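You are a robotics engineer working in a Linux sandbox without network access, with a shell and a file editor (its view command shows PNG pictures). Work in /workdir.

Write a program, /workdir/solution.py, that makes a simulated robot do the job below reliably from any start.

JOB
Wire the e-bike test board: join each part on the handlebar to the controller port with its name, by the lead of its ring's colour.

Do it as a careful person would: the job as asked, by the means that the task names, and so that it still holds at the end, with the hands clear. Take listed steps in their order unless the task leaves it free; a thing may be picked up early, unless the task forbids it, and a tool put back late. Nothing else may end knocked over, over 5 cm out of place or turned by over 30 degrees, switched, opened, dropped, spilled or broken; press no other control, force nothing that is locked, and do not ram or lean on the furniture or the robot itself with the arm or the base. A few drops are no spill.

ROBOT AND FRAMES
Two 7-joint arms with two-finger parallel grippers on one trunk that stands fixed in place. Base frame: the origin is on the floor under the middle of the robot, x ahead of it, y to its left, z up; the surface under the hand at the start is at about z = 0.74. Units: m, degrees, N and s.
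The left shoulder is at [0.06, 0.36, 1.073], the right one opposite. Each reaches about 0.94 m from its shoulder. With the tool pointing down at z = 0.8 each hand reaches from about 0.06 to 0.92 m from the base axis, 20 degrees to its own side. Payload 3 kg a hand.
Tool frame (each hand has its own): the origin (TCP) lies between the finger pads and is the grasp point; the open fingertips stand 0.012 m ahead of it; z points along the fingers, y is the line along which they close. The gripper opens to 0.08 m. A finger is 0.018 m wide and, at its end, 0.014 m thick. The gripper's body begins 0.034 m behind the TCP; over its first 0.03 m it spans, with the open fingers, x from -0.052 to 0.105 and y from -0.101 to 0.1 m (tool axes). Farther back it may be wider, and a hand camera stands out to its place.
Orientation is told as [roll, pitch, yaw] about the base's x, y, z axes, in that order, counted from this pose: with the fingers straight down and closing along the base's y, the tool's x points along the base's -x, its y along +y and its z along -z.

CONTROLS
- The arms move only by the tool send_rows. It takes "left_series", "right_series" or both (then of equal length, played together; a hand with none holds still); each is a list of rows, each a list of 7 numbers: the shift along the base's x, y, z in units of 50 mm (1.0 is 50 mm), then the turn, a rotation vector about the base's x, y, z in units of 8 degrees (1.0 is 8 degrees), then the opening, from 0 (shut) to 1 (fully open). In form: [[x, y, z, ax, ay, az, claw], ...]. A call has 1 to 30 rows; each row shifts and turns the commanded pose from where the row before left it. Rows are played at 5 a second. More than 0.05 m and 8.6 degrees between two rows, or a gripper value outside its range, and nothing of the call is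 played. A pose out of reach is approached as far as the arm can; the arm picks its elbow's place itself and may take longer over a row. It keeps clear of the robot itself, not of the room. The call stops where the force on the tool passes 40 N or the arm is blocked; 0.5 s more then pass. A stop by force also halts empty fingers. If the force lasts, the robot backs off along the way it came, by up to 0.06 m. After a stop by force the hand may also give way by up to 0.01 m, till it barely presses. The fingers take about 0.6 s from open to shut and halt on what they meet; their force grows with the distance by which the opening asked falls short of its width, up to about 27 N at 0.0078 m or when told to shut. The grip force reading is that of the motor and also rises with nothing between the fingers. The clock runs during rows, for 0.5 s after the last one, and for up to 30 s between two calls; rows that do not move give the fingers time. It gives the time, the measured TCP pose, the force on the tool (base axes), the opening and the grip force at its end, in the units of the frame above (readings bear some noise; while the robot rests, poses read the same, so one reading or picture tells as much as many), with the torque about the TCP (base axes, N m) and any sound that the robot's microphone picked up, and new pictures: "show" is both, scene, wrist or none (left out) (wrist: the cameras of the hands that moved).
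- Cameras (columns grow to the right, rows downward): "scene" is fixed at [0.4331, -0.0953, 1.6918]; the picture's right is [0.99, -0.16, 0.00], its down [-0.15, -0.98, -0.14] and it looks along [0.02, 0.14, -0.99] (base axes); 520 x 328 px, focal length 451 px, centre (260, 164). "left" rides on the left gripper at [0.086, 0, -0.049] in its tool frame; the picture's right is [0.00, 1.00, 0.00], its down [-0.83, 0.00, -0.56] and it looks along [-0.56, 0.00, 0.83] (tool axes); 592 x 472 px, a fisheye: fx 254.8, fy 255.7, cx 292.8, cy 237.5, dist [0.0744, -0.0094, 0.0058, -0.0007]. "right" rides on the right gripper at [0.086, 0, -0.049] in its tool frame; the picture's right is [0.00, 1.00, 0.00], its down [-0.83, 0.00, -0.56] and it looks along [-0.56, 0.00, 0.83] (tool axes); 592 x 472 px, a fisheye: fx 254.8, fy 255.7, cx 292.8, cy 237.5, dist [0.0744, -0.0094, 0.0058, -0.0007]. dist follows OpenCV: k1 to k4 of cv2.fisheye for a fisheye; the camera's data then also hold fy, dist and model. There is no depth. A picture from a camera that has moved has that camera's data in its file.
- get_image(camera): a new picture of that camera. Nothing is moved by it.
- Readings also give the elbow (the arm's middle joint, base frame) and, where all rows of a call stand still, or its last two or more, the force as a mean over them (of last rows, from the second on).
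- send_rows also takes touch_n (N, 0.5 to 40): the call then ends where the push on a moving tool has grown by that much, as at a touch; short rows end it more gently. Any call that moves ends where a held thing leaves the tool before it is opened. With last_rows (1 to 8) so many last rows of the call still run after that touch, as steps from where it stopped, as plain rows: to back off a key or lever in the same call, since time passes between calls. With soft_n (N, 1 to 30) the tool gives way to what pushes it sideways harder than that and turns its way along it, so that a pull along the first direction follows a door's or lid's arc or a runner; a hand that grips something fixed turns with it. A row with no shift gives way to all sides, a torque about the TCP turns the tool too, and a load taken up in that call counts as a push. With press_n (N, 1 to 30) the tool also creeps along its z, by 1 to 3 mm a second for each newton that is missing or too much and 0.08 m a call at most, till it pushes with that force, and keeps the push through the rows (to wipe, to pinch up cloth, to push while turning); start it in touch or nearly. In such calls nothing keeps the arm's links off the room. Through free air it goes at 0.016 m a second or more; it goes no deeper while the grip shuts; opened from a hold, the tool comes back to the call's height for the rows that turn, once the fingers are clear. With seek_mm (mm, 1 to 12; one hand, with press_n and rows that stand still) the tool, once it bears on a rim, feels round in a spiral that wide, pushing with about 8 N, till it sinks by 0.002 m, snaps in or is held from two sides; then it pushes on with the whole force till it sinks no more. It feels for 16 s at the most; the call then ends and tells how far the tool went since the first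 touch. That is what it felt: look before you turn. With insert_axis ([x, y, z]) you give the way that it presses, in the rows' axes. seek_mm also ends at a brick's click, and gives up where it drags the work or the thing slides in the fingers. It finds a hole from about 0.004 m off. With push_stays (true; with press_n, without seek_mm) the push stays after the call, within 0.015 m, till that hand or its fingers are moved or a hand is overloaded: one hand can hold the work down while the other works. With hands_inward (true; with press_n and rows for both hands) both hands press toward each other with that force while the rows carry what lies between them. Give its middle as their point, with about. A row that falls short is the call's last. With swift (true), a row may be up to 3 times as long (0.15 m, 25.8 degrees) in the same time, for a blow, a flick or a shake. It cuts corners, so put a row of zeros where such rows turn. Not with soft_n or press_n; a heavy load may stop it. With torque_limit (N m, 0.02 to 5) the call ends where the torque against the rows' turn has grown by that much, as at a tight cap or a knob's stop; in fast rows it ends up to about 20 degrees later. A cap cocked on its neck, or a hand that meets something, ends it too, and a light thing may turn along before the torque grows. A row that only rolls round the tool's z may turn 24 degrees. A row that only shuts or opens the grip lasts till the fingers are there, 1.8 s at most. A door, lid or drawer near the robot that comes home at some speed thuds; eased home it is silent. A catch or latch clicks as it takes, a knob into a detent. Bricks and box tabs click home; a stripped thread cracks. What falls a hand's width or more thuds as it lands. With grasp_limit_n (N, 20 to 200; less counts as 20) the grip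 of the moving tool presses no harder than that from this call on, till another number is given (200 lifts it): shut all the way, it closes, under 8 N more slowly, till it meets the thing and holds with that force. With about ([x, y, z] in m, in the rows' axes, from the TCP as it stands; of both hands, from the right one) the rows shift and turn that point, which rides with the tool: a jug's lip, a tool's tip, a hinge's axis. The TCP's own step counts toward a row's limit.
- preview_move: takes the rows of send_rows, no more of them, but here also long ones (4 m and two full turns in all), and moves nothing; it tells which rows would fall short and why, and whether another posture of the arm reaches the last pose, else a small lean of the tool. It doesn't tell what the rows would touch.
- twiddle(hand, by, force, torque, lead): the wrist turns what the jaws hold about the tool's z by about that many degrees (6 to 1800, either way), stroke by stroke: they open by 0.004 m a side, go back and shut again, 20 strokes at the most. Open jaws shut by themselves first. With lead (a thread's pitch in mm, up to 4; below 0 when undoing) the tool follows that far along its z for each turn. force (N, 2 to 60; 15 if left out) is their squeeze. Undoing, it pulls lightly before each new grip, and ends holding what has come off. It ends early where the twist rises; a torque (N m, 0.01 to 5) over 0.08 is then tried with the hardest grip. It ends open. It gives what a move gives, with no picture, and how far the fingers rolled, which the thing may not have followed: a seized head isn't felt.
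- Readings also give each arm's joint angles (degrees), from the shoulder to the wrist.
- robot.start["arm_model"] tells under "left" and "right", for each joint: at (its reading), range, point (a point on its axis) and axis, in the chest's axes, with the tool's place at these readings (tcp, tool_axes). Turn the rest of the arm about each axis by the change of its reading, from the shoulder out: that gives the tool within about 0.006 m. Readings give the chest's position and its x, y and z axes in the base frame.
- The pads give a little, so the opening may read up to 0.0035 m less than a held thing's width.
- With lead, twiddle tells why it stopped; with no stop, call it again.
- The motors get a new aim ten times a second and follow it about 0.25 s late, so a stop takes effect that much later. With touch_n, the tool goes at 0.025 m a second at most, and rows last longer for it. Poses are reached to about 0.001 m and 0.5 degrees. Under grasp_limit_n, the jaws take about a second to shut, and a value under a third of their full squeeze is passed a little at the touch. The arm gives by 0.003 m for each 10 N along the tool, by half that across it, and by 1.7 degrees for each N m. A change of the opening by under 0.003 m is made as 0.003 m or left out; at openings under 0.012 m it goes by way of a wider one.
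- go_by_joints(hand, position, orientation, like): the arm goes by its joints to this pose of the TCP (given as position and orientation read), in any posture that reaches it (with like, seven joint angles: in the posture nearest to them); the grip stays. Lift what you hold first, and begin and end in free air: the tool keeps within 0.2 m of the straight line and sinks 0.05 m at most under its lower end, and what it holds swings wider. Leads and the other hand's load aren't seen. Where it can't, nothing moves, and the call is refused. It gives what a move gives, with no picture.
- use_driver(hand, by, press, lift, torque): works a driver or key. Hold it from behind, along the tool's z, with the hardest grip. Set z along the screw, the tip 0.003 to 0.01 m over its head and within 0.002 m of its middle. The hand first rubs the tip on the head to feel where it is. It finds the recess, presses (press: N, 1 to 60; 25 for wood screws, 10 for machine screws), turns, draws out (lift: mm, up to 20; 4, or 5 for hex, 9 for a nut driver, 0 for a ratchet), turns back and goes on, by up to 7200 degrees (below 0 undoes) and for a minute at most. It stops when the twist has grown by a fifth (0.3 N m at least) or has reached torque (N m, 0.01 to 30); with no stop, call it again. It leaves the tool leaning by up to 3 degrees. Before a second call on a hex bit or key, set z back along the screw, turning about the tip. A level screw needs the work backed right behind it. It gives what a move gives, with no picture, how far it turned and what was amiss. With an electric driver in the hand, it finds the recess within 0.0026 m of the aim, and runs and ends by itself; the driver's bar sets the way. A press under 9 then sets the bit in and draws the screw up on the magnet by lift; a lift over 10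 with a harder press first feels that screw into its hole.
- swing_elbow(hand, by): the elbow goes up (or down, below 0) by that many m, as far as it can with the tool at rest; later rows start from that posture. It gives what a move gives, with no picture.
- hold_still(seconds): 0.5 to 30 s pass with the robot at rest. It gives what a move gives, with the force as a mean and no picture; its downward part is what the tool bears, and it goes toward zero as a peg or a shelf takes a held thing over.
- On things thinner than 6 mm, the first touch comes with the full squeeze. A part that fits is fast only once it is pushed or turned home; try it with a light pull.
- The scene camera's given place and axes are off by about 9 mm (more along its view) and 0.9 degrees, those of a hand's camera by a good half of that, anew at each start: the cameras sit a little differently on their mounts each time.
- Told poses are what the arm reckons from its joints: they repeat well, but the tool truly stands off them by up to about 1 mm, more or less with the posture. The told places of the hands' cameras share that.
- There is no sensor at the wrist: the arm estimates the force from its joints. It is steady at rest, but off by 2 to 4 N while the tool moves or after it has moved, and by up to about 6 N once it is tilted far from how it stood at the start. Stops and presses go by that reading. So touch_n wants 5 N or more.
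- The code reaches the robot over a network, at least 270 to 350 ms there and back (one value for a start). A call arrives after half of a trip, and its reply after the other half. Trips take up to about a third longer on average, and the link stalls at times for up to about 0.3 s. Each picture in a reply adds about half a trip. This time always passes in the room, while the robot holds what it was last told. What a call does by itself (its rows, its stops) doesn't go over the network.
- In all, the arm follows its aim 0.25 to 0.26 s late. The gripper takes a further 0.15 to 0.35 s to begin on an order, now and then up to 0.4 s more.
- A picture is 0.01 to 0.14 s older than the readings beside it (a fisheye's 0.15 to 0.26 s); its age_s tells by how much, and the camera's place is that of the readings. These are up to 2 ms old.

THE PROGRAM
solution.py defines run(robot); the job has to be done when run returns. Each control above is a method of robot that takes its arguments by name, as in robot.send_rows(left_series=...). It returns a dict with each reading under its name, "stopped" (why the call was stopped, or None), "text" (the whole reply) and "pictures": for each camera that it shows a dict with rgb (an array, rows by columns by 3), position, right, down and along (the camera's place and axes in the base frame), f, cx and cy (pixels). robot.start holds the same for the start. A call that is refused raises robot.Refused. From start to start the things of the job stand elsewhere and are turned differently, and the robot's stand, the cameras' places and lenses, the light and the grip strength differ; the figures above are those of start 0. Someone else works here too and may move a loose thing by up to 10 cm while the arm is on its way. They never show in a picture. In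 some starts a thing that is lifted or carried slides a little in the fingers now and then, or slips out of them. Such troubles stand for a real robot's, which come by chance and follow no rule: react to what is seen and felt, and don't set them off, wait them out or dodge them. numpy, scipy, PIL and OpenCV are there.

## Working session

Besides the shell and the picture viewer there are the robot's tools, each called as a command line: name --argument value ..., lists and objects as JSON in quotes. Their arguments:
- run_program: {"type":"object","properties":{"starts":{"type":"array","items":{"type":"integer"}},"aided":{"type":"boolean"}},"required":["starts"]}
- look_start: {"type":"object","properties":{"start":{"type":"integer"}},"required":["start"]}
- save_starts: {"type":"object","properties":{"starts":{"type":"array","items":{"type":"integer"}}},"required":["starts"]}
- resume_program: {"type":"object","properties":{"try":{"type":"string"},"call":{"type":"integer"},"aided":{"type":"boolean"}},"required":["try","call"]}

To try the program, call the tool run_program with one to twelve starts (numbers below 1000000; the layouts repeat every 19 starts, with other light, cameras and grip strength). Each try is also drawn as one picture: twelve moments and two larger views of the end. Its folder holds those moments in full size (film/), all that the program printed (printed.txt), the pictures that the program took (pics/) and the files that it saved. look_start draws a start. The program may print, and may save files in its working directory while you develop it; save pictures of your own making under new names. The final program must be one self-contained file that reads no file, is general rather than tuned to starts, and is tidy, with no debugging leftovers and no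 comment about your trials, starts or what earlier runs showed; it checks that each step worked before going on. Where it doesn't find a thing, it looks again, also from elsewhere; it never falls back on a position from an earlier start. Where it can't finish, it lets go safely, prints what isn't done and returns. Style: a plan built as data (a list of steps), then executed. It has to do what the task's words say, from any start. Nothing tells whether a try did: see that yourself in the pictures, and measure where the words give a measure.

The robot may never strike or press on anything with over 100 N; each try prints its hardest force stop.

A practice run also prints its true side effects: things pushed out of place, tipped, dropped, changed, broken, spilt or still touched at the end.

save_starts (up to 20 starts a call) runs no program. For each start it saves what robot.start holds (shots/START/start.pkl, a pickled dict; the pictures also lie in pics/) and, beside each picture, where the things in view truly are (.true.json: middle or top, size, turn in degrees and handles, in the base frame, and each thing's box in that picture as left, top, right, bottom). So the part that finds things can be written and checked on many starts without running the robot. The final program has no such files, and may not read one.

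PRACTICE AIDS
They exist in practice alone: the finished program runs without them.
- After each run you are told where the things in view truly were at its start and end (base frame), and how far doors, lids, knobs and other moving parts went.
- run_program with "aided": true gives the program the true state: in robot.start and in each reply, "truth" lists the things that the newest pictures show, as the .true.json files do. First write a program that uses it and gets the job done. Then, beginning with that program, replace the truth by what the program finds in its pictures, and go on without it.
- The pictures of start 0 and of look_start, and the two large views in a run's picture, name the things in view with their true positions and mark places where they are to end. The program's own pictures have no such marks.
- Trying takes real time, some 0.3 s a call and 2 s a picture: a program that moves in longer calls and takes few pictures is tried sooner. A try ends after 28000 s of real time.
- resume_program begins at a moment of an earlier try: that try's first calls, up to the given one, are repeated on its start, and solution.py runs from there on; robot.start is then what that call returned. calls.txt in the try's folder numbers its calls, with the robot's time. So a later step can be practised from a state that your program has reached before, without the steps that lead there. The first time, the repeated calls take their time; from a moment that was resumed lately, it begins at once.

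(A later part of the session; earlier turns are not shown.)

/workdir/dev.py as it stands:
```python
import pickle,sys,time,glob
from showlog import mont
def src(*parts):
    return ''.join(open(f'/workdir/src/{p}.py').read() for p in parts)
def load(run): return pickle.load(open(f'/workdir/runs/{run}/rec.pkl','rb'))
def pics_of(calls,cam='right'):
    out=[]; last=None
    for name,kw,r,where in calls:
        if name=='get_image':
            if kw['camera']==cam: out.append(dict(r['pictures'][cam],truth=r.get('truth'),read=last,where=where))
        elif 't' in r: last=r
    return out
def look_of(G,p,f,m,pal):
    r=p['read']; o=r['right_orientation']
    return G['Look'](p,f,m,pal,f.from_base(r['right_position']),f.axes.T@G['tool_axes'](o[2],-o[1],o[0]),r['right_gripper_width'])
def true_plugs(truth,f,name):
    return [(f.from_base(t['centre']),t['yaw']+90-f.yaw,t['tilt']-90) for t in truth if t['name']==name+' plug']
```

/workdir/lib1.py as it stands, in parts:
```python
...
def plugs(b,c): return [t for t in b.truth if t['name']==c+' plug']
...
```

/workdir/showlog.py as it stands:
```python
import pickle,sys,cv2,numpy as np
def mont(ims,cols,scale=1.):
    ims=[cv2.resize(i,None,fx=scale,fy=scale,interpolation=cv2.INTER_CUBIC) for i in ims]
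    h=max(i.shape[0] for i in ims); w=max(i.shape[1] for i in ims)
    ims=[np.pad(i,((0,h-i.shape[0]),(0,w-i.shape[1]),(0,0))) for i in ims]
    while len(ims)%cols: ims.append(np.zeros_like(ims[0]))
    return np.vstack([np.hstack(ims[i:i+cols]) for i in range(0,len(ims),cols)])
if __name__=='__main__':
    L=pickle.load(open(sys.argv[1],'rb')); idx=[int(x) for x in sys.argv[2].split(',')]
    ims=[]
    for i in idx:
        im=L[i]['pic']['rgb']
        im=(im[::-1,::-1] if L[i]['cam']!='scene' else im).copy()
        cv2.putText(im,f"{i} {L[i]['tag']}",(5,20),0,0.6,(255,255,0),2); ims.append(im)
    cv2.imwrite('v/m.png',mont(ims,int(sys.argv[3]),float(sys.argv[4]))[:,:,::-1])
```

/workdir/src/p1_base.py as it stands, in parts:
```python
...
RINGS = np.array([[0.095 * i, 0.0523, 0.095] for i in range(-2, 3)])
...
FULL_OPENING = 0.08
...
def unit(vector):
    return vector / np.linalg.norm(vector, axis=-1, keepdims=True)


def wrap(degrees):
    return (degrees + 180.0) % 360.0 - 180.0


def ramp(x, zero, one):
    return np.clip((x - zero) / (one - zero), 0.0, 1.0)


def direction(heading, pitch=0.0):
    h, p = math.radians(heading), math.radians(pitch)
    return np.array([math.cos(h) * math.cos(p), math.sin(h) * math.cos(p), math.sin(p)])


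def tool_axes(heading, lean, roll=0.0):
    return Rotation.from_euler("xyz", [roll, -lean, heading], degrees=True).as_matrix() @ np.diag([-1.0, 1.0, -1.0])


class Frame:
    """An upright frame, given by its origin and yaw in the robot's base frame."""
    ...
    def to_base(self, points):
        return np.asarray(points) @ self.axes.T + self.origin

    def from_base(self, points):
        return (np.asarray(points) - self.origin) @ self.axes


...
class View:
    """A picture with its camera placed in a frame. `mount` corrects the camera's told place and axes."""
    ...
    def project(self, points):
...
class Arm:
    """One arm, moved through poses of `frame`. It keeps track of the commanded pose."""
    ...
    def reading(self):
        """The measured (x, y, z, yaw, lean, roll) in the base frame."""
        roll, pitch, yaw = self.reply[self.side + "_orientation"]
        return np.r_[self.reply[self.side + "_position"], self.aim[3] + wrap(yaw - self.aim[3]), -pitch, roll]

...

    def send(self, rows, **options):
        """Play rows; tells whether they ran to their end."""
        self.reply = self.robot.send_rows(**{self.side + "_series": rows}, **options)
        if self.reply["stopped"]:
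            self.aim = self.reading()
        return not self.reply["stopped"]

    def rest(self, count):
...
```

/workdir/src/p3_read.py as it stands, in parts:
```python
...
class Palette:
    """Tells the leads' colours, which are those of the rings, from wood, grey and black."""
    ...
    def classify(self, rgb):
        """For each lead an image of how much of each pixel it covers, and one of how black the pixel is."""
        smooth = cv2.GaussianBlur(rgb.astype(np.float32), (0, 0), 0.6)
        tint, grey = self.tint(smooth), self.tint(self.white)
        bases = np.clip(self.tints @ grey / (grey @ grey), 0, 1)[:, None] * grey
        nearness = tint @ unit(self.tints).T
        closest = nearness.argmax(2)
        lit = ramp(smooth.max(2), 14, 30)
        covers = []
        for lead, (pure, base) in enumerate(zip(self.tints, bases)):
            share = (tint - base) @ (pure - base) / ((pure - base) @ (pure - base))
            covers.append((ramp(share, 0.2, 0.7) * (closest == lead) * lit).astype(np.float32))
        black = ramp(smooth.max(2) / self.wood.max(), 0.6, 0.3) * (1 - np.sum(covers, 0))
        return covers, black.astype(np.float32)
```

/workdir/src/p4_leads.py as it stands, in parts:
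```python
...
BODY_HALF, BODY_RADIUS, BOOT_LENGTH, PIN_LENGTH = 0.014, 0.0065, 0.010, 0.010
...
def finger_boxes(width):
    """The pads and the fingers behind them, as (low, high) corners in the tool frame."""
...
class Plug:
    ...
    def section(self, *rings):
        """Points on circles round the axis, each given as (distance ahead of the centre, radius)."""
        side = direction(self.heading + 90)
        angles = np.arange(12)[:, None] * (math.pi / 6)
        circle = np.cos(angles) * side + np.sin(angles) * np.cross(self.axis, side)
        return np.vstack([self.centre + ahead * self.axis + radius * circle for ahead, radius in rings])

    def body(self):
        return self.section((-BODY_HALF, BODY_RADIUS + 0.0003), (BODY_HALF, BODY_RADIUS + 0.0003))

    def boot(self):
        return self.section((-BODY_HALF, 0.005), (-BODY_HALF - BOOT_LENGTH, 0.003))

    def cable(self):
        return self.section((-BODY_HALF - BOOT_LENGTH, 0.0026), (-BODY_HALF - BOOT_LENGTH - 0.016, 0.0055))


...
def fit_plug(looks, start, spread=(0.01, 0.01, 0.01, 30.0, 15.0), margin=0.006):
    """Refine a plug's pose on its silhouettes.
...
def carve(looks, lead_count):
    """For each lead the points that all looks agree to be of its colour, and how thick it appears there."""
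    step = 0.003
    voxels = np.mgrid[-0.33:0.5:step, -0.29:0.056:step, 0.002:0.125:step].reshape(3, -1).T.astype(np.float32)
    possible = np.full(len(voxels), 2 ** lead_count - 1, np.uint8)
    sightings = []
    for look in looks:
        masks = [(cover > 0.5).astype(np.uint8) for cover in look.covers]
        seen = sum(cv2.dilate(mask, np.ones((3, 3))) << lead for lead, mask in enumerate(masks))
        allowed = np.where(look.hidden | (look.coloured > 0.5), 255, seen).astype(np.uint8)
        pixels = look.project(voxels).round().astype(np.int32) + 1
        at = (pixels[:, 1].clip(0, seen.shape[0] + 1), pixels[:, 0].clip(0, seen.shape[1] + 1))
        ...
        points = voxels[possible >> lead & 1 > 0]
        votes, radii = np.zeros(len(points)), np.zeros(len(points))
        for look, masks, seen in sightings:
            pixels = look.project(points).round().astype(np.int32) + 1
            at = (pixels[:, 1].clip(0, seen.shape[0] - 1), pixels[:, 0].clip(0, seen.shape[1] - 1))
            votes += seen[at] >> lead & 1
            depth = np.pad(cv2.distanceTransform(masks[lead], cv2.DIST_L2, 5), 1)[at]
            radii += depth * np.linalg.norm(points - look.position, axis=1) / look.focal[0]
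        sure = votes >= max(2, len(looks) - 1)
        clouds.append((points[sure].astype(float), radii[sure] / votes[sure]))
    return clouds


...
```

View /workdir/v/m.png

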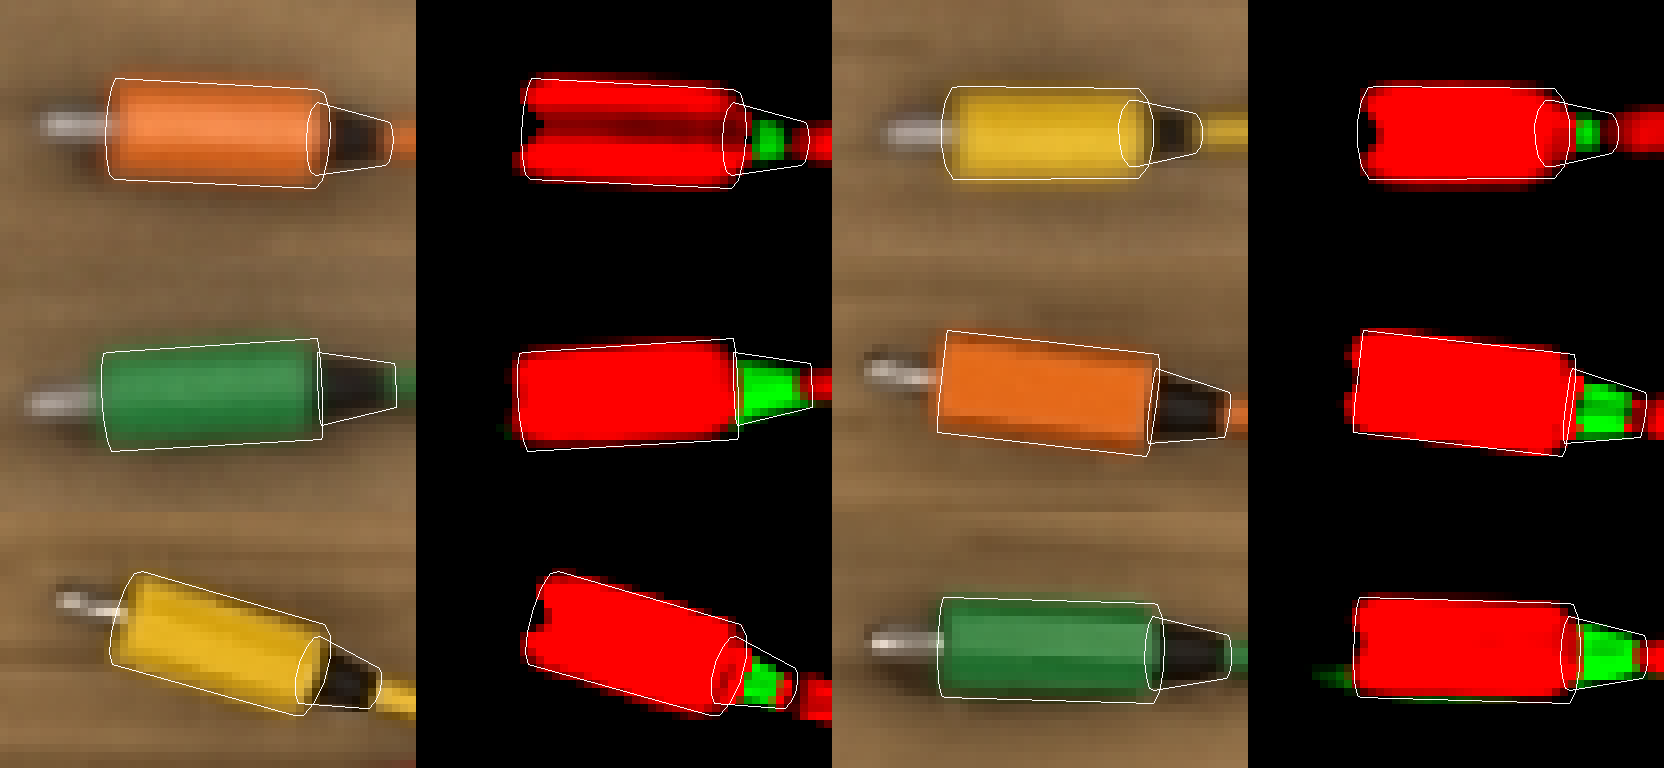

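```bash
cd /workdir && python - <<'E'
s=open('src/p3_read.py').read()
s=s.replace('''        lit = ramp(smooth.max(2), 14, 30)
''','''        brightness = smooth.max(2) / self.wood.max()
        lit, gloss = ramp(smooth.max(2), 14, 30), np.clip(brightness / 1.1, 1.0, 1.5)
''').replace("ramp(share, 0.2, 0.7)","ramp(share * gloss, 0.2, 0.7)").replace('''        black = ramp(smooth.max(2) / self.wood.max(), 0.6, 0.3) * (1 - np.sum(covers, 0))
        return covers, black.astype(np.float32)
''','''        return covers, ramp(brightness, 0.75, 0.35).astype(np.float32)
''')
open('src/p3_read.py','w').write(s)
s=open('src/p4_leads.py').read()
s=s.replace("-0.29:0.056:step","-0.29:0.048:step")
s=s.replace('''        sure = votes >= max(2, len(looks) - 1)
''','''        sure = votes >= np.where((points[:, 2] > 0.016) & (radii < 0.0045 * votes), len(looks), len(looks) - 1)
        sure &= (points[:, 1] < 0.02) | (points[:, 2] < RINGS[0, 2] - 0.014)
''')
open('src/p4_leads.py','w').write(s)
E
python t_score.py; python t_plugs.py
```

```text
('orange', 'true') min [0.9  0.99 0.46 0.67 5.96] max [0.99 1.   0.84 0.9  8.47]
('orange', 'flip') min [0.86 0.93 0.   0.33 0.  ] max [0.95 0.99 0.35 0.57 0.  ]
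('orange', 'cable') min [ 0.39  0.85  0.   -0.17  3.3 ] max [0.69 0.94 0.01 0.03 5.38]
('yellow', 'true') min [0.97 0.99 0.48 0.71 7.68] max [0.99 1.   0.85 0.91 9.28]
('yellow', 'flip') min [0.91 0.93 0.   0.37 0.  ] max [0.98 0.99 0.06 0.49 0.  ]
('yellow', 'cable') min [ 0.43  0.9   0.   -0.15  3.38] max [0.66 0.99 0.54 0.23 3.93]
('green', 'true') min [0.87 0.99 0.79 0.8  6.62] max [0.96 1.   0.95 0.91 7.43]
('green', 'flip') min [0.78 0.95 0.   0.28 0.  ] max [0.91 0.99 0.15 0.47 0.  ]
('green', 'cable') min [ 0.23  0.91  0.   -0.35  2.06] max [ 0.3   0.95  0.09 -0.21  2.51]
('blue', 'true') min [0.86 0.99 0.76 0.76 5.91] max [0.94 1.   0.93 0.89 7.58]
('blue', 'flip') min [0.84 0.95 0.   0.31 0.  ] max [0.91 0.99 0.12 0.45 0.  ]
('blue', 'cable') min [ 0.17  0.9   0.   -0.37  1.59] max [ 0.31  0.96  0.23 -0.15  2.55]
('red', 'true') min [0.92 0.99 0.58 0.73 6.66] max [0.99 1.   0.84 0.9  7.61]
('red', 'flip') min [0.88 0.95 0.   0.34 0.  ] max [0.95 0.99 0.19 0.5  0.  ]
('red', 'cable') min [ 0.3   0.89  0.   -0.29  2.5 ] max [ 0.43  0.98  0.01 -0.13  2.99]
0 mean [ 1.1  0.2 -0.2  0.2 -0.4 75.8] sd [1.2 0.5 0.4 0.8 2.2 3.9] t [0.4 0.3 3.6]
1 mean [-0.4  0.3 -0.4 -0.  -0.5 75.4] sd [0.7 0.3 0.5 0.8 2.7 3.7] t [0.3 0.3 3.6]
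2 mean [-0.  -0.4 -1.2  0.2  0.1 86.6] sd [0.6 0.4 0.3 0.6 1.9 2. ] t [0.3 0.3 3.3]
3 mean [-0.4  0.3  0.1  0.4  0.  87.5] sd [0.8 0.2 0.5 0.5 1.8 2.6] t [0.4 0.3 2.9]
4 mean [-1.3 -1.3 -0.4  0.2 -0.2 87.1] sd [0.6 0.4 0.5 0.6 1.9 2.7] t [0.4 0.4 3.3]
5 mean [ 0.   0.1 -0.8  0.2 -0.2 76.5] sd [0.9 0.4 0.5 0.7 1.7 4. ] t [0.3 0.3 3.4]
6 mean [ 0.4  0.3 -1.2  0.  -0.4 84.3] sd [0.5 0.4 0.5 0.5 2.  2.9] t [0.3 0.3 3.6]
7 mean [-0.9 -1.  -1.6  0.2 -0.1 88.1] sd [0.3 0.3 0.6 0.6 1.5 1.3] t [0.3 0.8 3.9]
8 mean [-0.7 -1.2 -0.5 -0.2 -0.5 83.9] sd [0.7 0.3 0.4 0.4 1.4 2.8] t [0.3 0.3 3.5]
9 mean [ 1.9 -0.5 -0.5  0.3 -0.7 83.2] sd [0.6 0.5 0.4 0.9 2.  2. ] t [0.3 0.3 3.6]
10 mean [ 1.1  0.3 -0.1  0.3 -0.8 79. ] sd [1.1 0.3 0.5 0.7 1.5 4.6] t [0.3 0.3 3.4]
11 mean [-1.4  1.7 -0.1 -0.2 -0.4 80.2] sd [0.4 0.3 0.6 0.5 1.8 3.3] t [0.3 0.3 3.4]
```

```bash
cd /workdir && cat > t_hand.py <<'E'
from dev import *
exec(src('p1_base','p2_board','p3_read','p4_leads'))
np.set_printoptions(suppress=True,precision=1,linewidth=220)
cal=pickle.load(open('cal7.pkl','rb')); ims=[]
for s in range(12):
    if s==7: continue
    st,c=load(f'007_start{s}'); P=pics_of(c); o,y,m=cal[s]; f=Frame(o,y)
    pal=Palette([View(p,f,m) for p in P[1:4]]); out=[]
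    for j in (7,9,10,11,12):
        lk=look_of(globals(),P[j],f,m,pal); r=P[j]['read']; tcp=f.from_base(r['right_position']); h=r['right_orientation'][2]-f.yaw
        t=min(true_plugs(P[j]['truth'],f,'green'),key=lambda t:np.linalg.norm(t[0]-tcp))
        if j==7: p=fit_plug([lk],Plug(2,np.r_[t[0][:2]+[0.002,0.001],0.0065],t[1]+3),(0.005,0.005,0.0003,10,1))
        else:
            p0=Plug(2,tcp+0.004*direction(h)-0.0087*Z,h); p=fit_plug([lk],p0,(0.004,0.001,0.004,2,8),0.008)
        d=(p.centre+0.024*p.axis-t[0]-0.024*direction(t[1],t[2]))*1e3; a=direction(h); sd=direction(h+90)
        out.append(f"{np.array([d@a,d@sd,d[2],p.pitch-t[2]])} {p.score:.2f}")
        if j in(10,11,12) and s in(0,2,10,9):
            x,y=lk.project(p.centre).astype(int)
            for im in (lk.rgb*1.6,np.dstack([lk.covers[2],lk.black*.4,lk.hidden*.5])*255):
                im=cv2.resize(im.clip(0,255)[y-45:y+35,x-35:x+35].astype(np.uint8)[::1],None,fx=4,fy=4,interpolation=cv2.INTER_NEAREST)
                for part in(p.body(),p.boot(),p.cable()): cv2.polylines(im,[cv2.convexHull(((lk.project(part)-[x-35,y-45]+0.5)*4).astype(np.int32))],True,(255,255,255))
                ims.append(im[::-1,::-1])
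    print(s,' | '.join(out))
cv2.imwrite('v/m.png',mont(ims,6)[:,:,::-1])
E
python t_hand.py
```

```text
0 [-1.1 -1.  -0.3 -1. ] 0.69 | [ 1.9 -0.3 -2.6 -2.4] 0.67 | [ 2.1 -0.1 -3.  -3.3] 0.65 | [ 3.5 -0.6 -0.8  0.1] 0.66 | [ 4.2 -0.8 -0.2  1.9] 0.33
1 [-1.3 -1.   0.1 -1. ] 0.72 | [-2.7  0.4 -2.3 -3.9] 0.61 | [-1.3  0.4 -2.5 -3.5] 0.64 | [-1.3  0.3 -1.  -1.7] 0.50 | [ 0.8 -0.7 -0.7 -0.5] 0.10
2 [-0.9 -0.1 -0.9 -0.9] 0.70 | [-1.8 -1.  -3.2 -4.6] 0.56 | [-1.5 -0.3 -3.7 -4.3] 0.58 | [-0.4  0.4 -1.7 -2.1] 0.45 | [ 0.6  0.9 -1.7 -1.4] 0.32
3 [-1.1  1.6  0.3 -1.1] 0.60 | [-31.6   2.3   2.1  -3.3] 0.15 | [-29.5   1.    4.5  -2. ] 0.22 | [-28.6   0.3   3.6  -4.9] 0.63 | [-33.   -0.7   8.9   3.9] -0.54
4 [-0.8  0.7 -0.5 -1. ] 0.58 | [-30.4   0.7   2.1  -3.5] 0.17 | [-26.6   1.    4.6  -2.7] 0.24 | [-25.8   0.7   3.9  -4.9] 0.65 | [-26.6   2.    4.3  -4.9] 0.13
5 [ 0.4  0.5 -0.5 -1. ] 0.66 | [-2.4  1.1 -2.5 -4.2] 0.55 | [-1.1  0.5 -3.  -3.9] 0.56 | [ 1.8  0.4 -2.  -1.1] 0.63 | [ 0.7  0.8 -0.5  0.5] 0.29
6 [-0.3 -0.2  0.3 -0.7] 0.72 | [-3.8  0.4 -2.7 -4.2] 0.61 | [-3.3 -0.2 -2.1 -4.1] 0.61 | [ 0.4 -0.8 -1.3 -0.9] 0.59 | [ 1.9 -0.4 -0.4  0.1] 0.35
8 [-0.4 -0.5 -0.8 -1. ] 0.65 | [ 2.4 -0.1 -2.6 -2.6] 0.61 | [ 4.4 -0.1 -3.4 -2.6] 0.61 | [ 5.8  0.8 -2.5  0.7] 0.73 | [ 4.4  0.3 -1.7  1.2] 0.57
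9 [ 0.6 -1.6  0.4 -1.1] 0.67 | [-1.2 -1.1 -2.1 -5.2] 0.56 | [-0.7 -1.3 -2.9 -5.1] 0.56 | [-6.3 -2.1  1.2 -4. ] 0.32 | [-6.9 -1.6  1.1 -4.3] -0.02
10 [ 0.6  0.4  0.5 -1. ] 0.59 | [-26.9   0.6   1.5  -2.6] 0.11 | [-29.8   0.4   3.7  -2.5] 0.17 | [-26.8  -1.1   3.5  -1.8] 0.33 | [-17.6   0.2  13.1  11.8] 0.22
11 [-1.3  0.5  1.2 -0.9] 0.68 | [ 0.8  1.8 -1.7 -2.9] 0.61 | [ 1.1  1.1 -1.6 -3.4] 0.59 | [4.9 0.8 0.3 0.5] 0.59 | [5.5 1.8 0.8 1.2] 0.38
```

View /workdir/v/m.png

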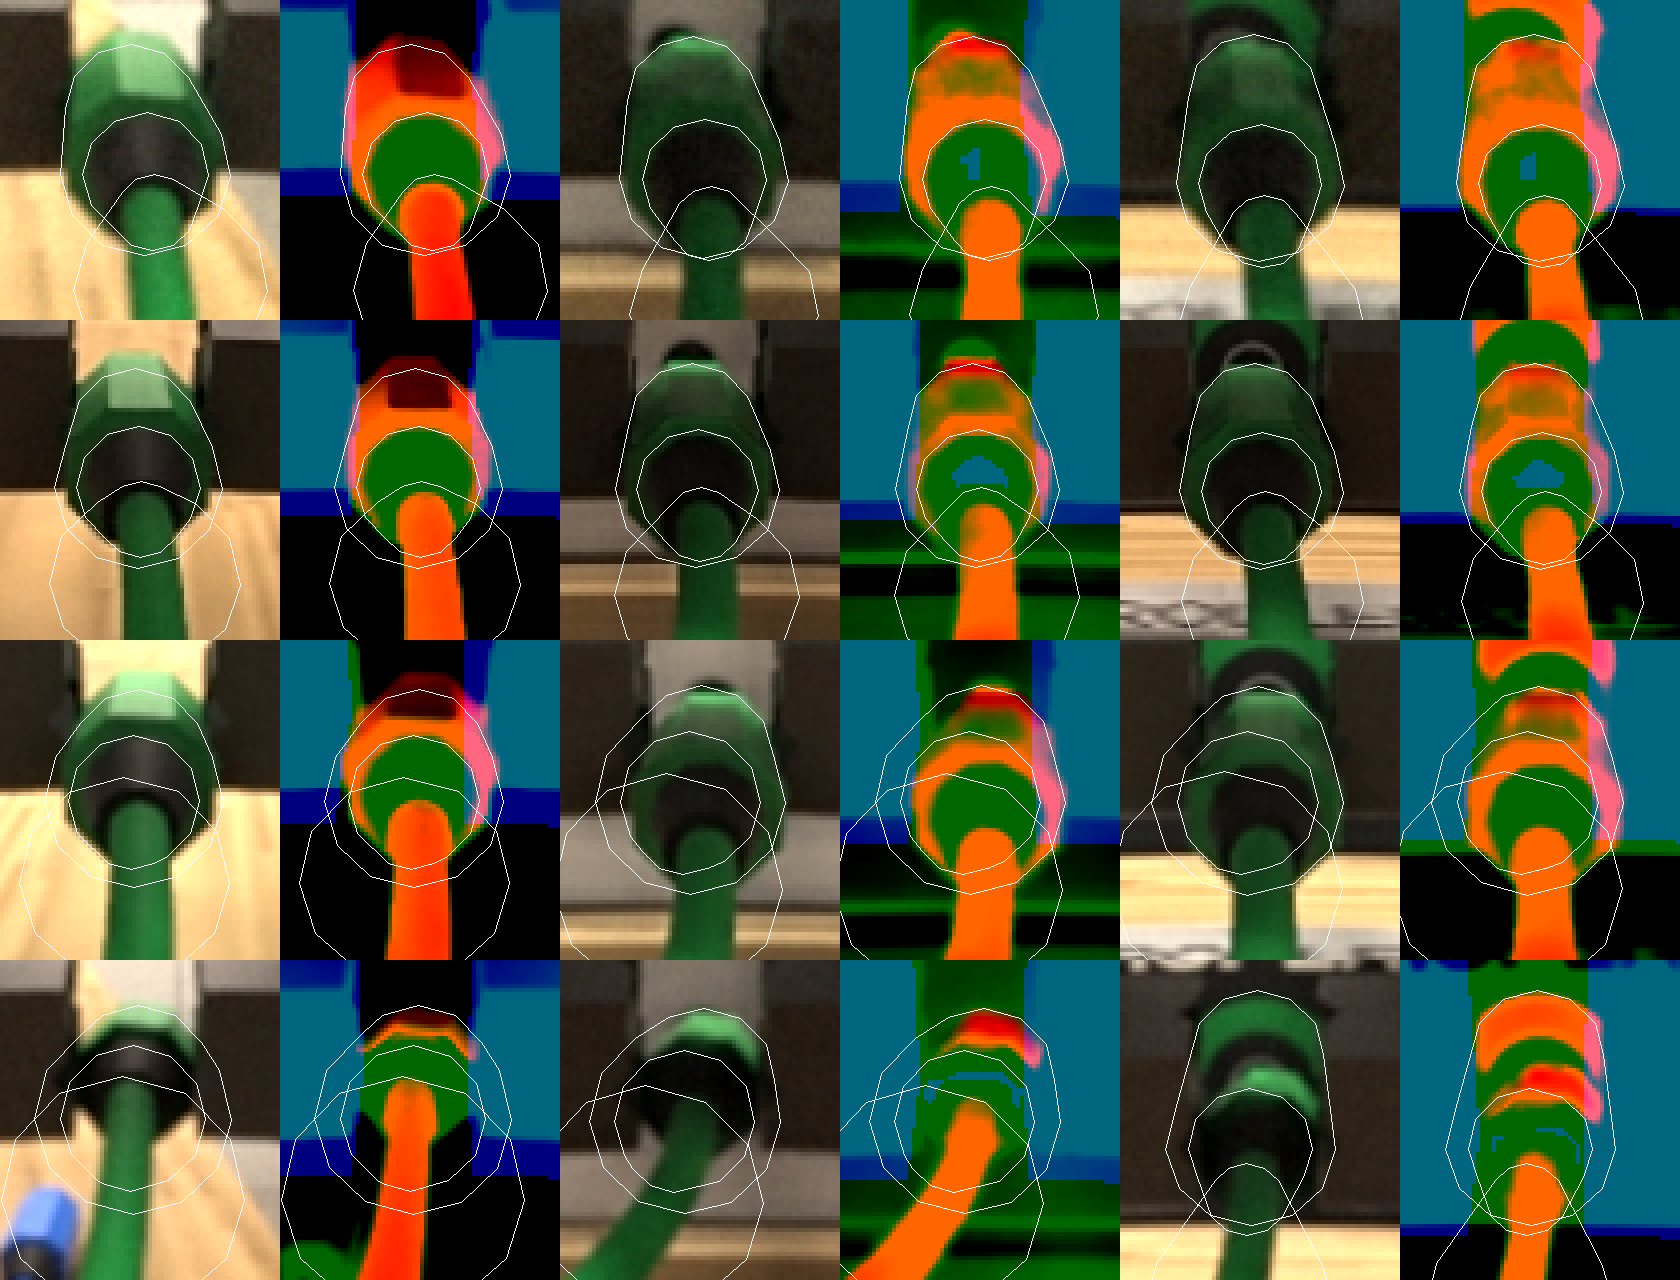

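```bash
cd /workdir && cat > src/p5_grasp.py <<'E'


# ----------------------------------------------------------------------------------------------- grasps

TABLE_FRONT, TABLE_LEFT = -0.215, -0.245
FIXTURES = ([((-0.243, -0.006, -0.01), (0.243, 0.11, 0.012)),       # base plate
             ((-0.105, 0.0, 0.0), (0.105, 0.05, 0.066)),            # controller
             ((-0.24, 0.062, 0.08), (0.24, 0.09, 0.11)),            # handlebar
             ((-0.22, 0.068, 0.11), (0.27, 0.11, 0.172))]           # what stands on the parts
            + [((u - 0.01, 0.06, 0.0), (u + 0.01, 0.09, 0.115)) for u in (-0.135, 0.135)]
            + [((u - 0.029, 0.052, 0.075), (u + 0.029, 0.1, 0.162)) for u in RINGS[:, 0]])
HAND_BOXES = [((-0.024, -0.104, -0.06), (0.024, 0.1, -0.034)),      # palm
              ((-0.03, -0.104, -0.1), (0.03, 0.1, -0.06)),
              ((-0.052, -0.018, -0.084), (-0.03, 0.018, -0.046)),   # boss in front
              ((0.03, -0.02, -0.085), (0.112, 0.02, -0.064)),       # camera
              ((0.08, -0.02, -0.064), (0.102, 0.02, -0.051)),
              ((-0.055, -0.055, -0.2), (0.055, 0.055, -0.1))]       # wrist


def box_surface(boxes, step=0.009):
    """Points spread over the faces of boxes."""
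    points = []
    for low, high in boxes:
        ticks = [np.linspace(a, b, math.ceil((b - a) / step) + 1) for a, b in zip(low, high)]
        grid = np.stack(np.meshgrid(*ticks), -1).reshape(-1, 3)
        points.append(grid[((grid == low) | (grid == high)).any(1)])
    return np.vstack(points)


def box_distance(points, boxes):
    """Each point's distance to the nearest box; below zero inside one."""
    nearest = np.full(len(points), np.inf)
    for low, high in boxes:
        beyond = np.maximum(low - points, points - high)
        nearest = np.minimum(nearest, np.linalg.norm(beyond.clip(0), axis=1) + beyond.max(1).clip(None, 0))
    return nearest


HAND_POINTS = box_surface(HAND_BOXES[:-1]), box_surface(HAND_BOXES[-1:], 0.03)


def hand_fits(pose, opening, fixtures):
    """Whether the hand keeps off the table and the fixtures in this pose and while it comes down to it."""
    axes = tool_axes(*pose[3:])
    body = pose[:3] + np.vstack(HAND_POINTS) @ axes.T
    fingers = pose[:3] + box_surface(finger_boxes(opening)) @ axes.T
    over_table = (body[:, 1] > TABLE_FRONT - 0.01) & (body[:, 0] > TABLE_LEFT - 0.01)
    if (body[over_table, 2] < 0.012).any():
        return False
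    columns = [((*low[:2], -1.0), high) for low, high in fixtures]
    body = body[(body[:, 1] > -0.05) & (body[:, 2] < 0.18)]
    return (box_distance(body, columns) > 0.003).all() and (box_distance(fingers, columns) > 0.0005).all()


@dataclass
class Grasp:
    plug: Plug
    pose: np.ndarray
    opening: float
    cost: float = 0.0


@dataclass
class Scene:
    """What a survey showed: for each lead its cloud of points and its loose plugs."""
    clouds: list
    plugs: list
    fixtures: list = field(default_factory=lambda: list(FIXTURES))

    def without(self, leads):
        return Scene([cloud[:0] if lead in leads else cloud for lead, cloud in enumerate(self.clouds)],
                     [[] if lead in leads else plugs for lead, plugs in enumerate(self.plugs)], self.fixtures)

    def clutter(self, plug):
        """Points of the other plugs and of the other cables round a plug."""
        solids = [other.surface() for plugs in self.plugs for other in plugs if other is not plug]
        cables = [cloud for lead, cloud in enumerate(self.clouds) if lead != plug.lead]
        return [points[np.linalg.norm(points - plug.centre, axis=1) < 0.16]
                for points in (np.vstack(solids + [np.zeros((0, 3))]), np.vstack(cables))]


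def crowding(pose, opening, solids, cables):
    """The cost of what lies where the hand comes down: about 1 for a cable under a finger, 10 for a plug."""
    flat = tool_axes(pose[3], 0.0)
    sin = math.sin(math.radians(pose[4]))

    def under(points, centre, half_length, half_width, floor):
        local = (points - pose[:3]) @ flat
        return ((abs(local[:, 0] - centre) < half_length) & (abs(local[:, 1]) < half_width)
                & (points[:, 2] > pose[2] + floor)).sum()

    footprint = (-0.012 * sin, 0.0095, opening / 2 + 0.014, -0.02)
    cost = 10.0 * min(1.0, under(solids, *footprint) / 3) + 0.03 * under(cables, *footprint)
    cost += 0.002 * under(cables, 0.04 * sin, 0.03, 0.1, 0.025)
    return cost + 0.002 * under(cables, 0.09, 0.04, 0.02, 0.05 - 0.1 * sin)


def grasp_pose(plug, heading, lean, ahead, aside):
    """The tool pose whose fingertips end just above the underside of the plug."""
    tips = 0.012 * math.cos(math.radians(lean)) + 0.009 * abs(math.sin(math.radians(lean)))
    centre = plug.centre + ahead * plug.axis + aside * direction(plug.heading + 90)
    underside = max(centre[2] - BODY_RADIUS, 0.0) if centre[2] > -0.01 else centre[2] - BODY_RADIUS
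    return np.r_[centre[:2], underside + tips + 0.0008, heading, lean]


def best_grasp(grasps, scene, arm):
    """The cheapest of some grasps that the arm reaches and the hand has room for."""
    for grasp in sorted(grasps, key=lambda g: g.cost):
        grasp.pose[3] = arm.nearest_heading(grasp.pose)
        if arm.reaches(grasp.pose) and hand_fits(grasp.pose, grasp.opening, scene.fixtures):
            return grasp
    return None


def square_grasp(plug, tilt, scene, arm):
    """A grasp across the plug's body that leaves its pin free, with the hand leaning by `tilt` against it."""
    clutter, grasps = scene.clutter(plug), []
    for ahead in (-0.004, -0.007, -0.010, -0.002):
        for opening, aside in ((0.022, 0.0), (0.018, 0.0), (0.02, 0.0015), (0.02, -0.0015)):
            pose = grasp_pose(plug, plug.heading, tilt + (plug.pitch if abs(plug.pitch) > 6 else 0), ahead, aside)
            cost = crowding(pose, opening, *clutter) + 60 * abs(ahead + 0.004) + 50 * (0.022 - opening + abs(aside))
            grasps.append(Grasp(plug, pose, opening, cost))
    return best_grasp(grasps, scene, arm)


def any_grasp(plug, scene, arm):
    """A grasp from any side, good enough for moving the plug to a better place."""
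    clutter, grasps, surface = scene.clutter(plug), [], plug.surface(cable=0.02)
    for skew in (0, 20, -20, 35, -35, 48, -48, 60, -60):
        for flip in (0, 180):
            for lean in (-20, 0, 15, 28):
                for ahead, aside in ((0, 0), (0.005, 0), (-0.005, 0), (0, 0.003), (0, -0.003)):
                    pose = grasp_pose(plug, plug.heading + skew + flip, lean, ahead, aside)
                    shift = 0.008 * math.sin(math.radians(lean))
                    pose[:3] -= shift * direction(pose[3])
                    local = (surface - pose[:3]) @ tool_axes(pose[3], 0.0)
                    opening = 2 * abs(local[abs(local[:, 0] + shift) < 0.0115, 1]).max() + 0.004
                    cost = (crowding(pose, opening, *clutter) + (skew / 45) ** 2 + abs(lean - 10) / 60 + flip / 900
                            + 60 * abs(ahead) + 100 * abs(aside))
                    if opening < FULL_OPENING:
                        grasps.append(Grasp(plug, pose, opening, cost))
    return best_grasp(grasps, scene, arm)
E
python - <<'E'
s=open('/workdir/src/p4_leads.py').read()
s=s.replace('''    def cable(self):
''','''    def surface(self, cable=0.0):
        """Points all over the pin, the body, the boot and a length of cable."""
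        profile = [(-0.024 - cable, 0.0025), (-0.024, 0.003), (-0.0141, 0.005), (-0.014, BODY_RADIUS),
                   (0.014, BODY_RADIUS), (0.0141, 0.0027), (0.024, 0.0027)]
        places = np.arange(profile[0][0], 0.0241, 0.002)
        return self.section(*zip(places, np.interp(places, *zip(*profile))))

    def cable(self):
''')
open('/workdir/src/p4_leads.py','w').write(s)
s=open('/workdir/src/p1_base.py').read()
s=s.replace('''    def send(self, rows, **options):
        """Play rows; tells whether they ran to their end."""
        self.reply = self.robot.send_rows(**{self.side + "_series": rows}, **options)
        if self.reply["stopped"]:
            self.aim = self.reading()
        return not self.reply["stopped"]
''','''    def wrist(self, pose):
        """From the shoulder to the middle of the wrist, in the base frame."""
        along = self.frame.axes @ tool_axes(*pose[3:])[:, 2]
        flange = self.frame.to_base(pose[:3]) - 0.207 * along - self.shoulder
        return flange - 0.088 * unit(flange - (flange @ along) * along)

    def middle_heading(self, pose):
        """The heading at which the last joint is about in the middle of its range."""
        x, y, _ = self.wrist(pose)
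        return math.degrees(math.atan2(y, x)) + 45.0 - self.frame.yaw

    def nearest_heading(self, pose):
        middle = self.middle_heading(pose)
        return middle + wrap(pose[3] - middle)

    def reaches(self, pose):
        return np.linalg.norm(self.wrist(pose)) < 0.7 and abs(pose[3] - self.middle_heading(pose)) < 150

    def within_reach(self, pose):
        """The pose, drawn toward the shoulder as far as needed."""
        pose = np.array(pose, float)
        while np.linalg.norm(self.wrist(pose)) > 0.7:
            pose[:2] -= 0.005 * unit((self.wrist(pose) @ self.frame.axes)[:2])
        return pose

    def send(self, rows, **options):
        """Play rows; tells whether the tool got to their end."""
        self.reply = self.robot.send_rows(**{self.side + "_series": rows}, **options)
        miss = np.abs(self.reading() - self.aim)
        arrived = not self.reply["stopped"] and miss[:3].max() < 0.004 and miss[3:].max() < 2.5
        if not arrived:
            self.aim = self.reading()
        return arrived
''')
open('/workdir/src/p1_base.py','w').write(s)
E
cat > t_grasp.py <<'E'
from dev import *
import json
exec(src('p1_base','p2_board','p3_read','p4_leads','p5_grasp'))
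np.set_printoptions(suppress=True,precision=0,linewidth=220)
OR=np.array([(0.5717,0.0563),(0.5364,0.0917),(0.6424,0.0563),(0.7131,0.0563),(0.607,0.021),(0.607,0.0563),(0.6424,0.021),(0.5717,0.0917)])
co=pickle.load(open('coarse.pkl','rb')); names=['orange','yellow','green','blue','red']
class R: pass
for s in range(19):
    r=R(); r.start=pickle.load(open(f'shots/{s}/start.pkl','rb')); arm=Arm(r,'right')
    o=OR[np.argmin(np.linalg.norm(OR-co[s][1:3],axis=1))]; f=arm.frame=Frame((*o,0.74),-45)
    T=json.load(open(f'shots/{s}/pics/000_scene.true.json')); T=T if isinstance(T,list) else T['things']
    pl=[sorted([Plug(k,c,wrap(h),p) for c,h,p in true_plugs(T,f,n)],key=lambda p:-p.centre[0]) for k,n in enumerate(names)]
    sc=Scene([np.zeros((0,3))]*5,pl); out=[]
    for k in range(5):
        s1=sc.without([j for j in range(5) if j!=k])
        if len(pl[k])<2: out.append(names[k]+' unseen'); continue
        if square_grasp(pl[k][0],20,s1,arm): continue
        t=time.time(); g=any_grasp(pl[k][0],s1,arm); t=time.time()-t; gl=square_grasp(pl[k][1],20,s1,arm); ga=any_grasp(pl[k][1],s1,arm)
        d=lambda g:g and f"skew {wrap(g.pose[3]-g.plug.heading):.0f} lean {g.pose[4]:.0f} open {g.opening*1e3:.0f}"
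        out.append(f"{names[k]} R{pl[k][0].centre[:2]*1e3} h{pl[k][0].heading:.0f}: {d(g)} ({t:.1f}s); L{pl[k][1].centre[:2]*1e3} sq {bool(gl)} {d(ga)}")
    print(s,o*1e3,np.array(co[s][1:3])*1e3,' || '.join(out))
E
python t_grasp.py
```

```text
0 [572.  56.] [572.  38.] yellow R[169. -37.] h-2: skew 145 lean 15 open 31 (0.2s); L[-186.  -28.] sq False None
1 [536.  92.] [532.  98.] yellow R[166. -48.] h0: skew 0 lean 15 open 23 (0.1s); L[-189.  -50.] sq False skew -160 lean 15 open 26
2 [572.  56.] [576.  58.] red R[278. -35.] h3: skew 20 lean 15 open 26 (0.0s); L[-69. -96.] sq False skew -160 lean 28 open 26
3 [642.  56.] [636.  62.] yellow R[197. -38.] h-2: skew -20 lean -20 open 26 (0.1s); L[-158.  -27.] sq False None
4 [642.  56.] [640.  50.] yellow R[  89. -162.] h-60: skew -180 lean 15 open 17 (0.0s); L[-204.  -55.] sq False skew -180 lean 15 open 17 || red R[240. -43.] h5: skew 160 lean 15 open 26 (0.1s); L[-114.  -29.] sq False None
5 [536.  92.] [540.  94.] yellow R[245. -43.] h2: skew -20 lean 0 open 26 (0.1s); L[-106.  -91.] sq False skew 0 lean 0 open 17
6 [536.  92.] [524.  82.] yellow R[154. -39.] h2: skew -35 lean -20 open 36 (0.4s); L[-201.  -55.] sq False skew -20 lean 15 open 26
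7 [713.  56.] [728.  46.] orange R[302. -56.] h15: skew 20 lean 28 open 26 (0.1s); L[ -40. -151.] sq True skew 0 lean 15 open 17 || yellow R[157. -57.] h0: skew 0 lean 15 open 17 (0.1s); L[-198.  -50.] sq False skew -160 lean 15 open 26 || red R[226. -43.] h0: skew 35 lean 15 open 31 (0.1s); L[-130.  -41.] sq False skew -145 lean 15 open 31
8 [572.  92.] [556.  78.] 
9 [572.  56.] [568.  46.] yellow R[163. -51.] h-2: skew 0 lean 15 open 23 (0.1s); L[-191.  -37.] sq False skew -145 lean 15 open 31
10 [642.  56.] [648.  42.] yellow R[170. -28.] h3: None (0.6s); L[-185.  -44.] sq False skew -160 lean 28 open 26
11 [572.  56.] [576.  66.] yellow R[167. -36.] h-1: skew 145 lean 28 open 31 (0.4s); L[-188.  -30.] sq False None
12 [572.  56.] [588.  50.] yellow R[137.  11.] h23: None (0.9s); L[-211.  -46.] sq False skew -160 lean 15 open 26 || blue R[247. -36.] h-173: skew -35 lean 15 open 31 (0.2s); L[-105.  -16.] sq False None
13 [607.  56.] [600.  62.] yellow R[148. -80.] h-1: skew 0 lean 0 open 17 (0.1s); L[-208.  -72.] sq True skew 0 lean 15 open 17
14 [572.  56.] [580.  62.] 
15 [642.  21.] [632.  -2.] yellow R[128. -74.] h-10: skew 0 lean 0 open 17 (0.1s); L[-223.  -75.] sq True skew 0 lean 15 open 17
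16 [536.  92.] [536.  90.] yellow R[151. -38.] h1: skew 145 lean 28 open 31 (0.4s); L[-203.  -45.] sq False skew -160 lean 15 open 26
17 [607.  21.] [604.  22.] yellow R[184. -40.] h-2: skew 145 lean 15 open 31 (0.3s); L[-172.  -29.] sq False None
18 [607.  21.] [604.  14.] red R[171. -34.] h1: skew 120 lean 15 open 51 (0.7s); L[-184.  -40.] sq False skew -145 lean 15 open 31
```

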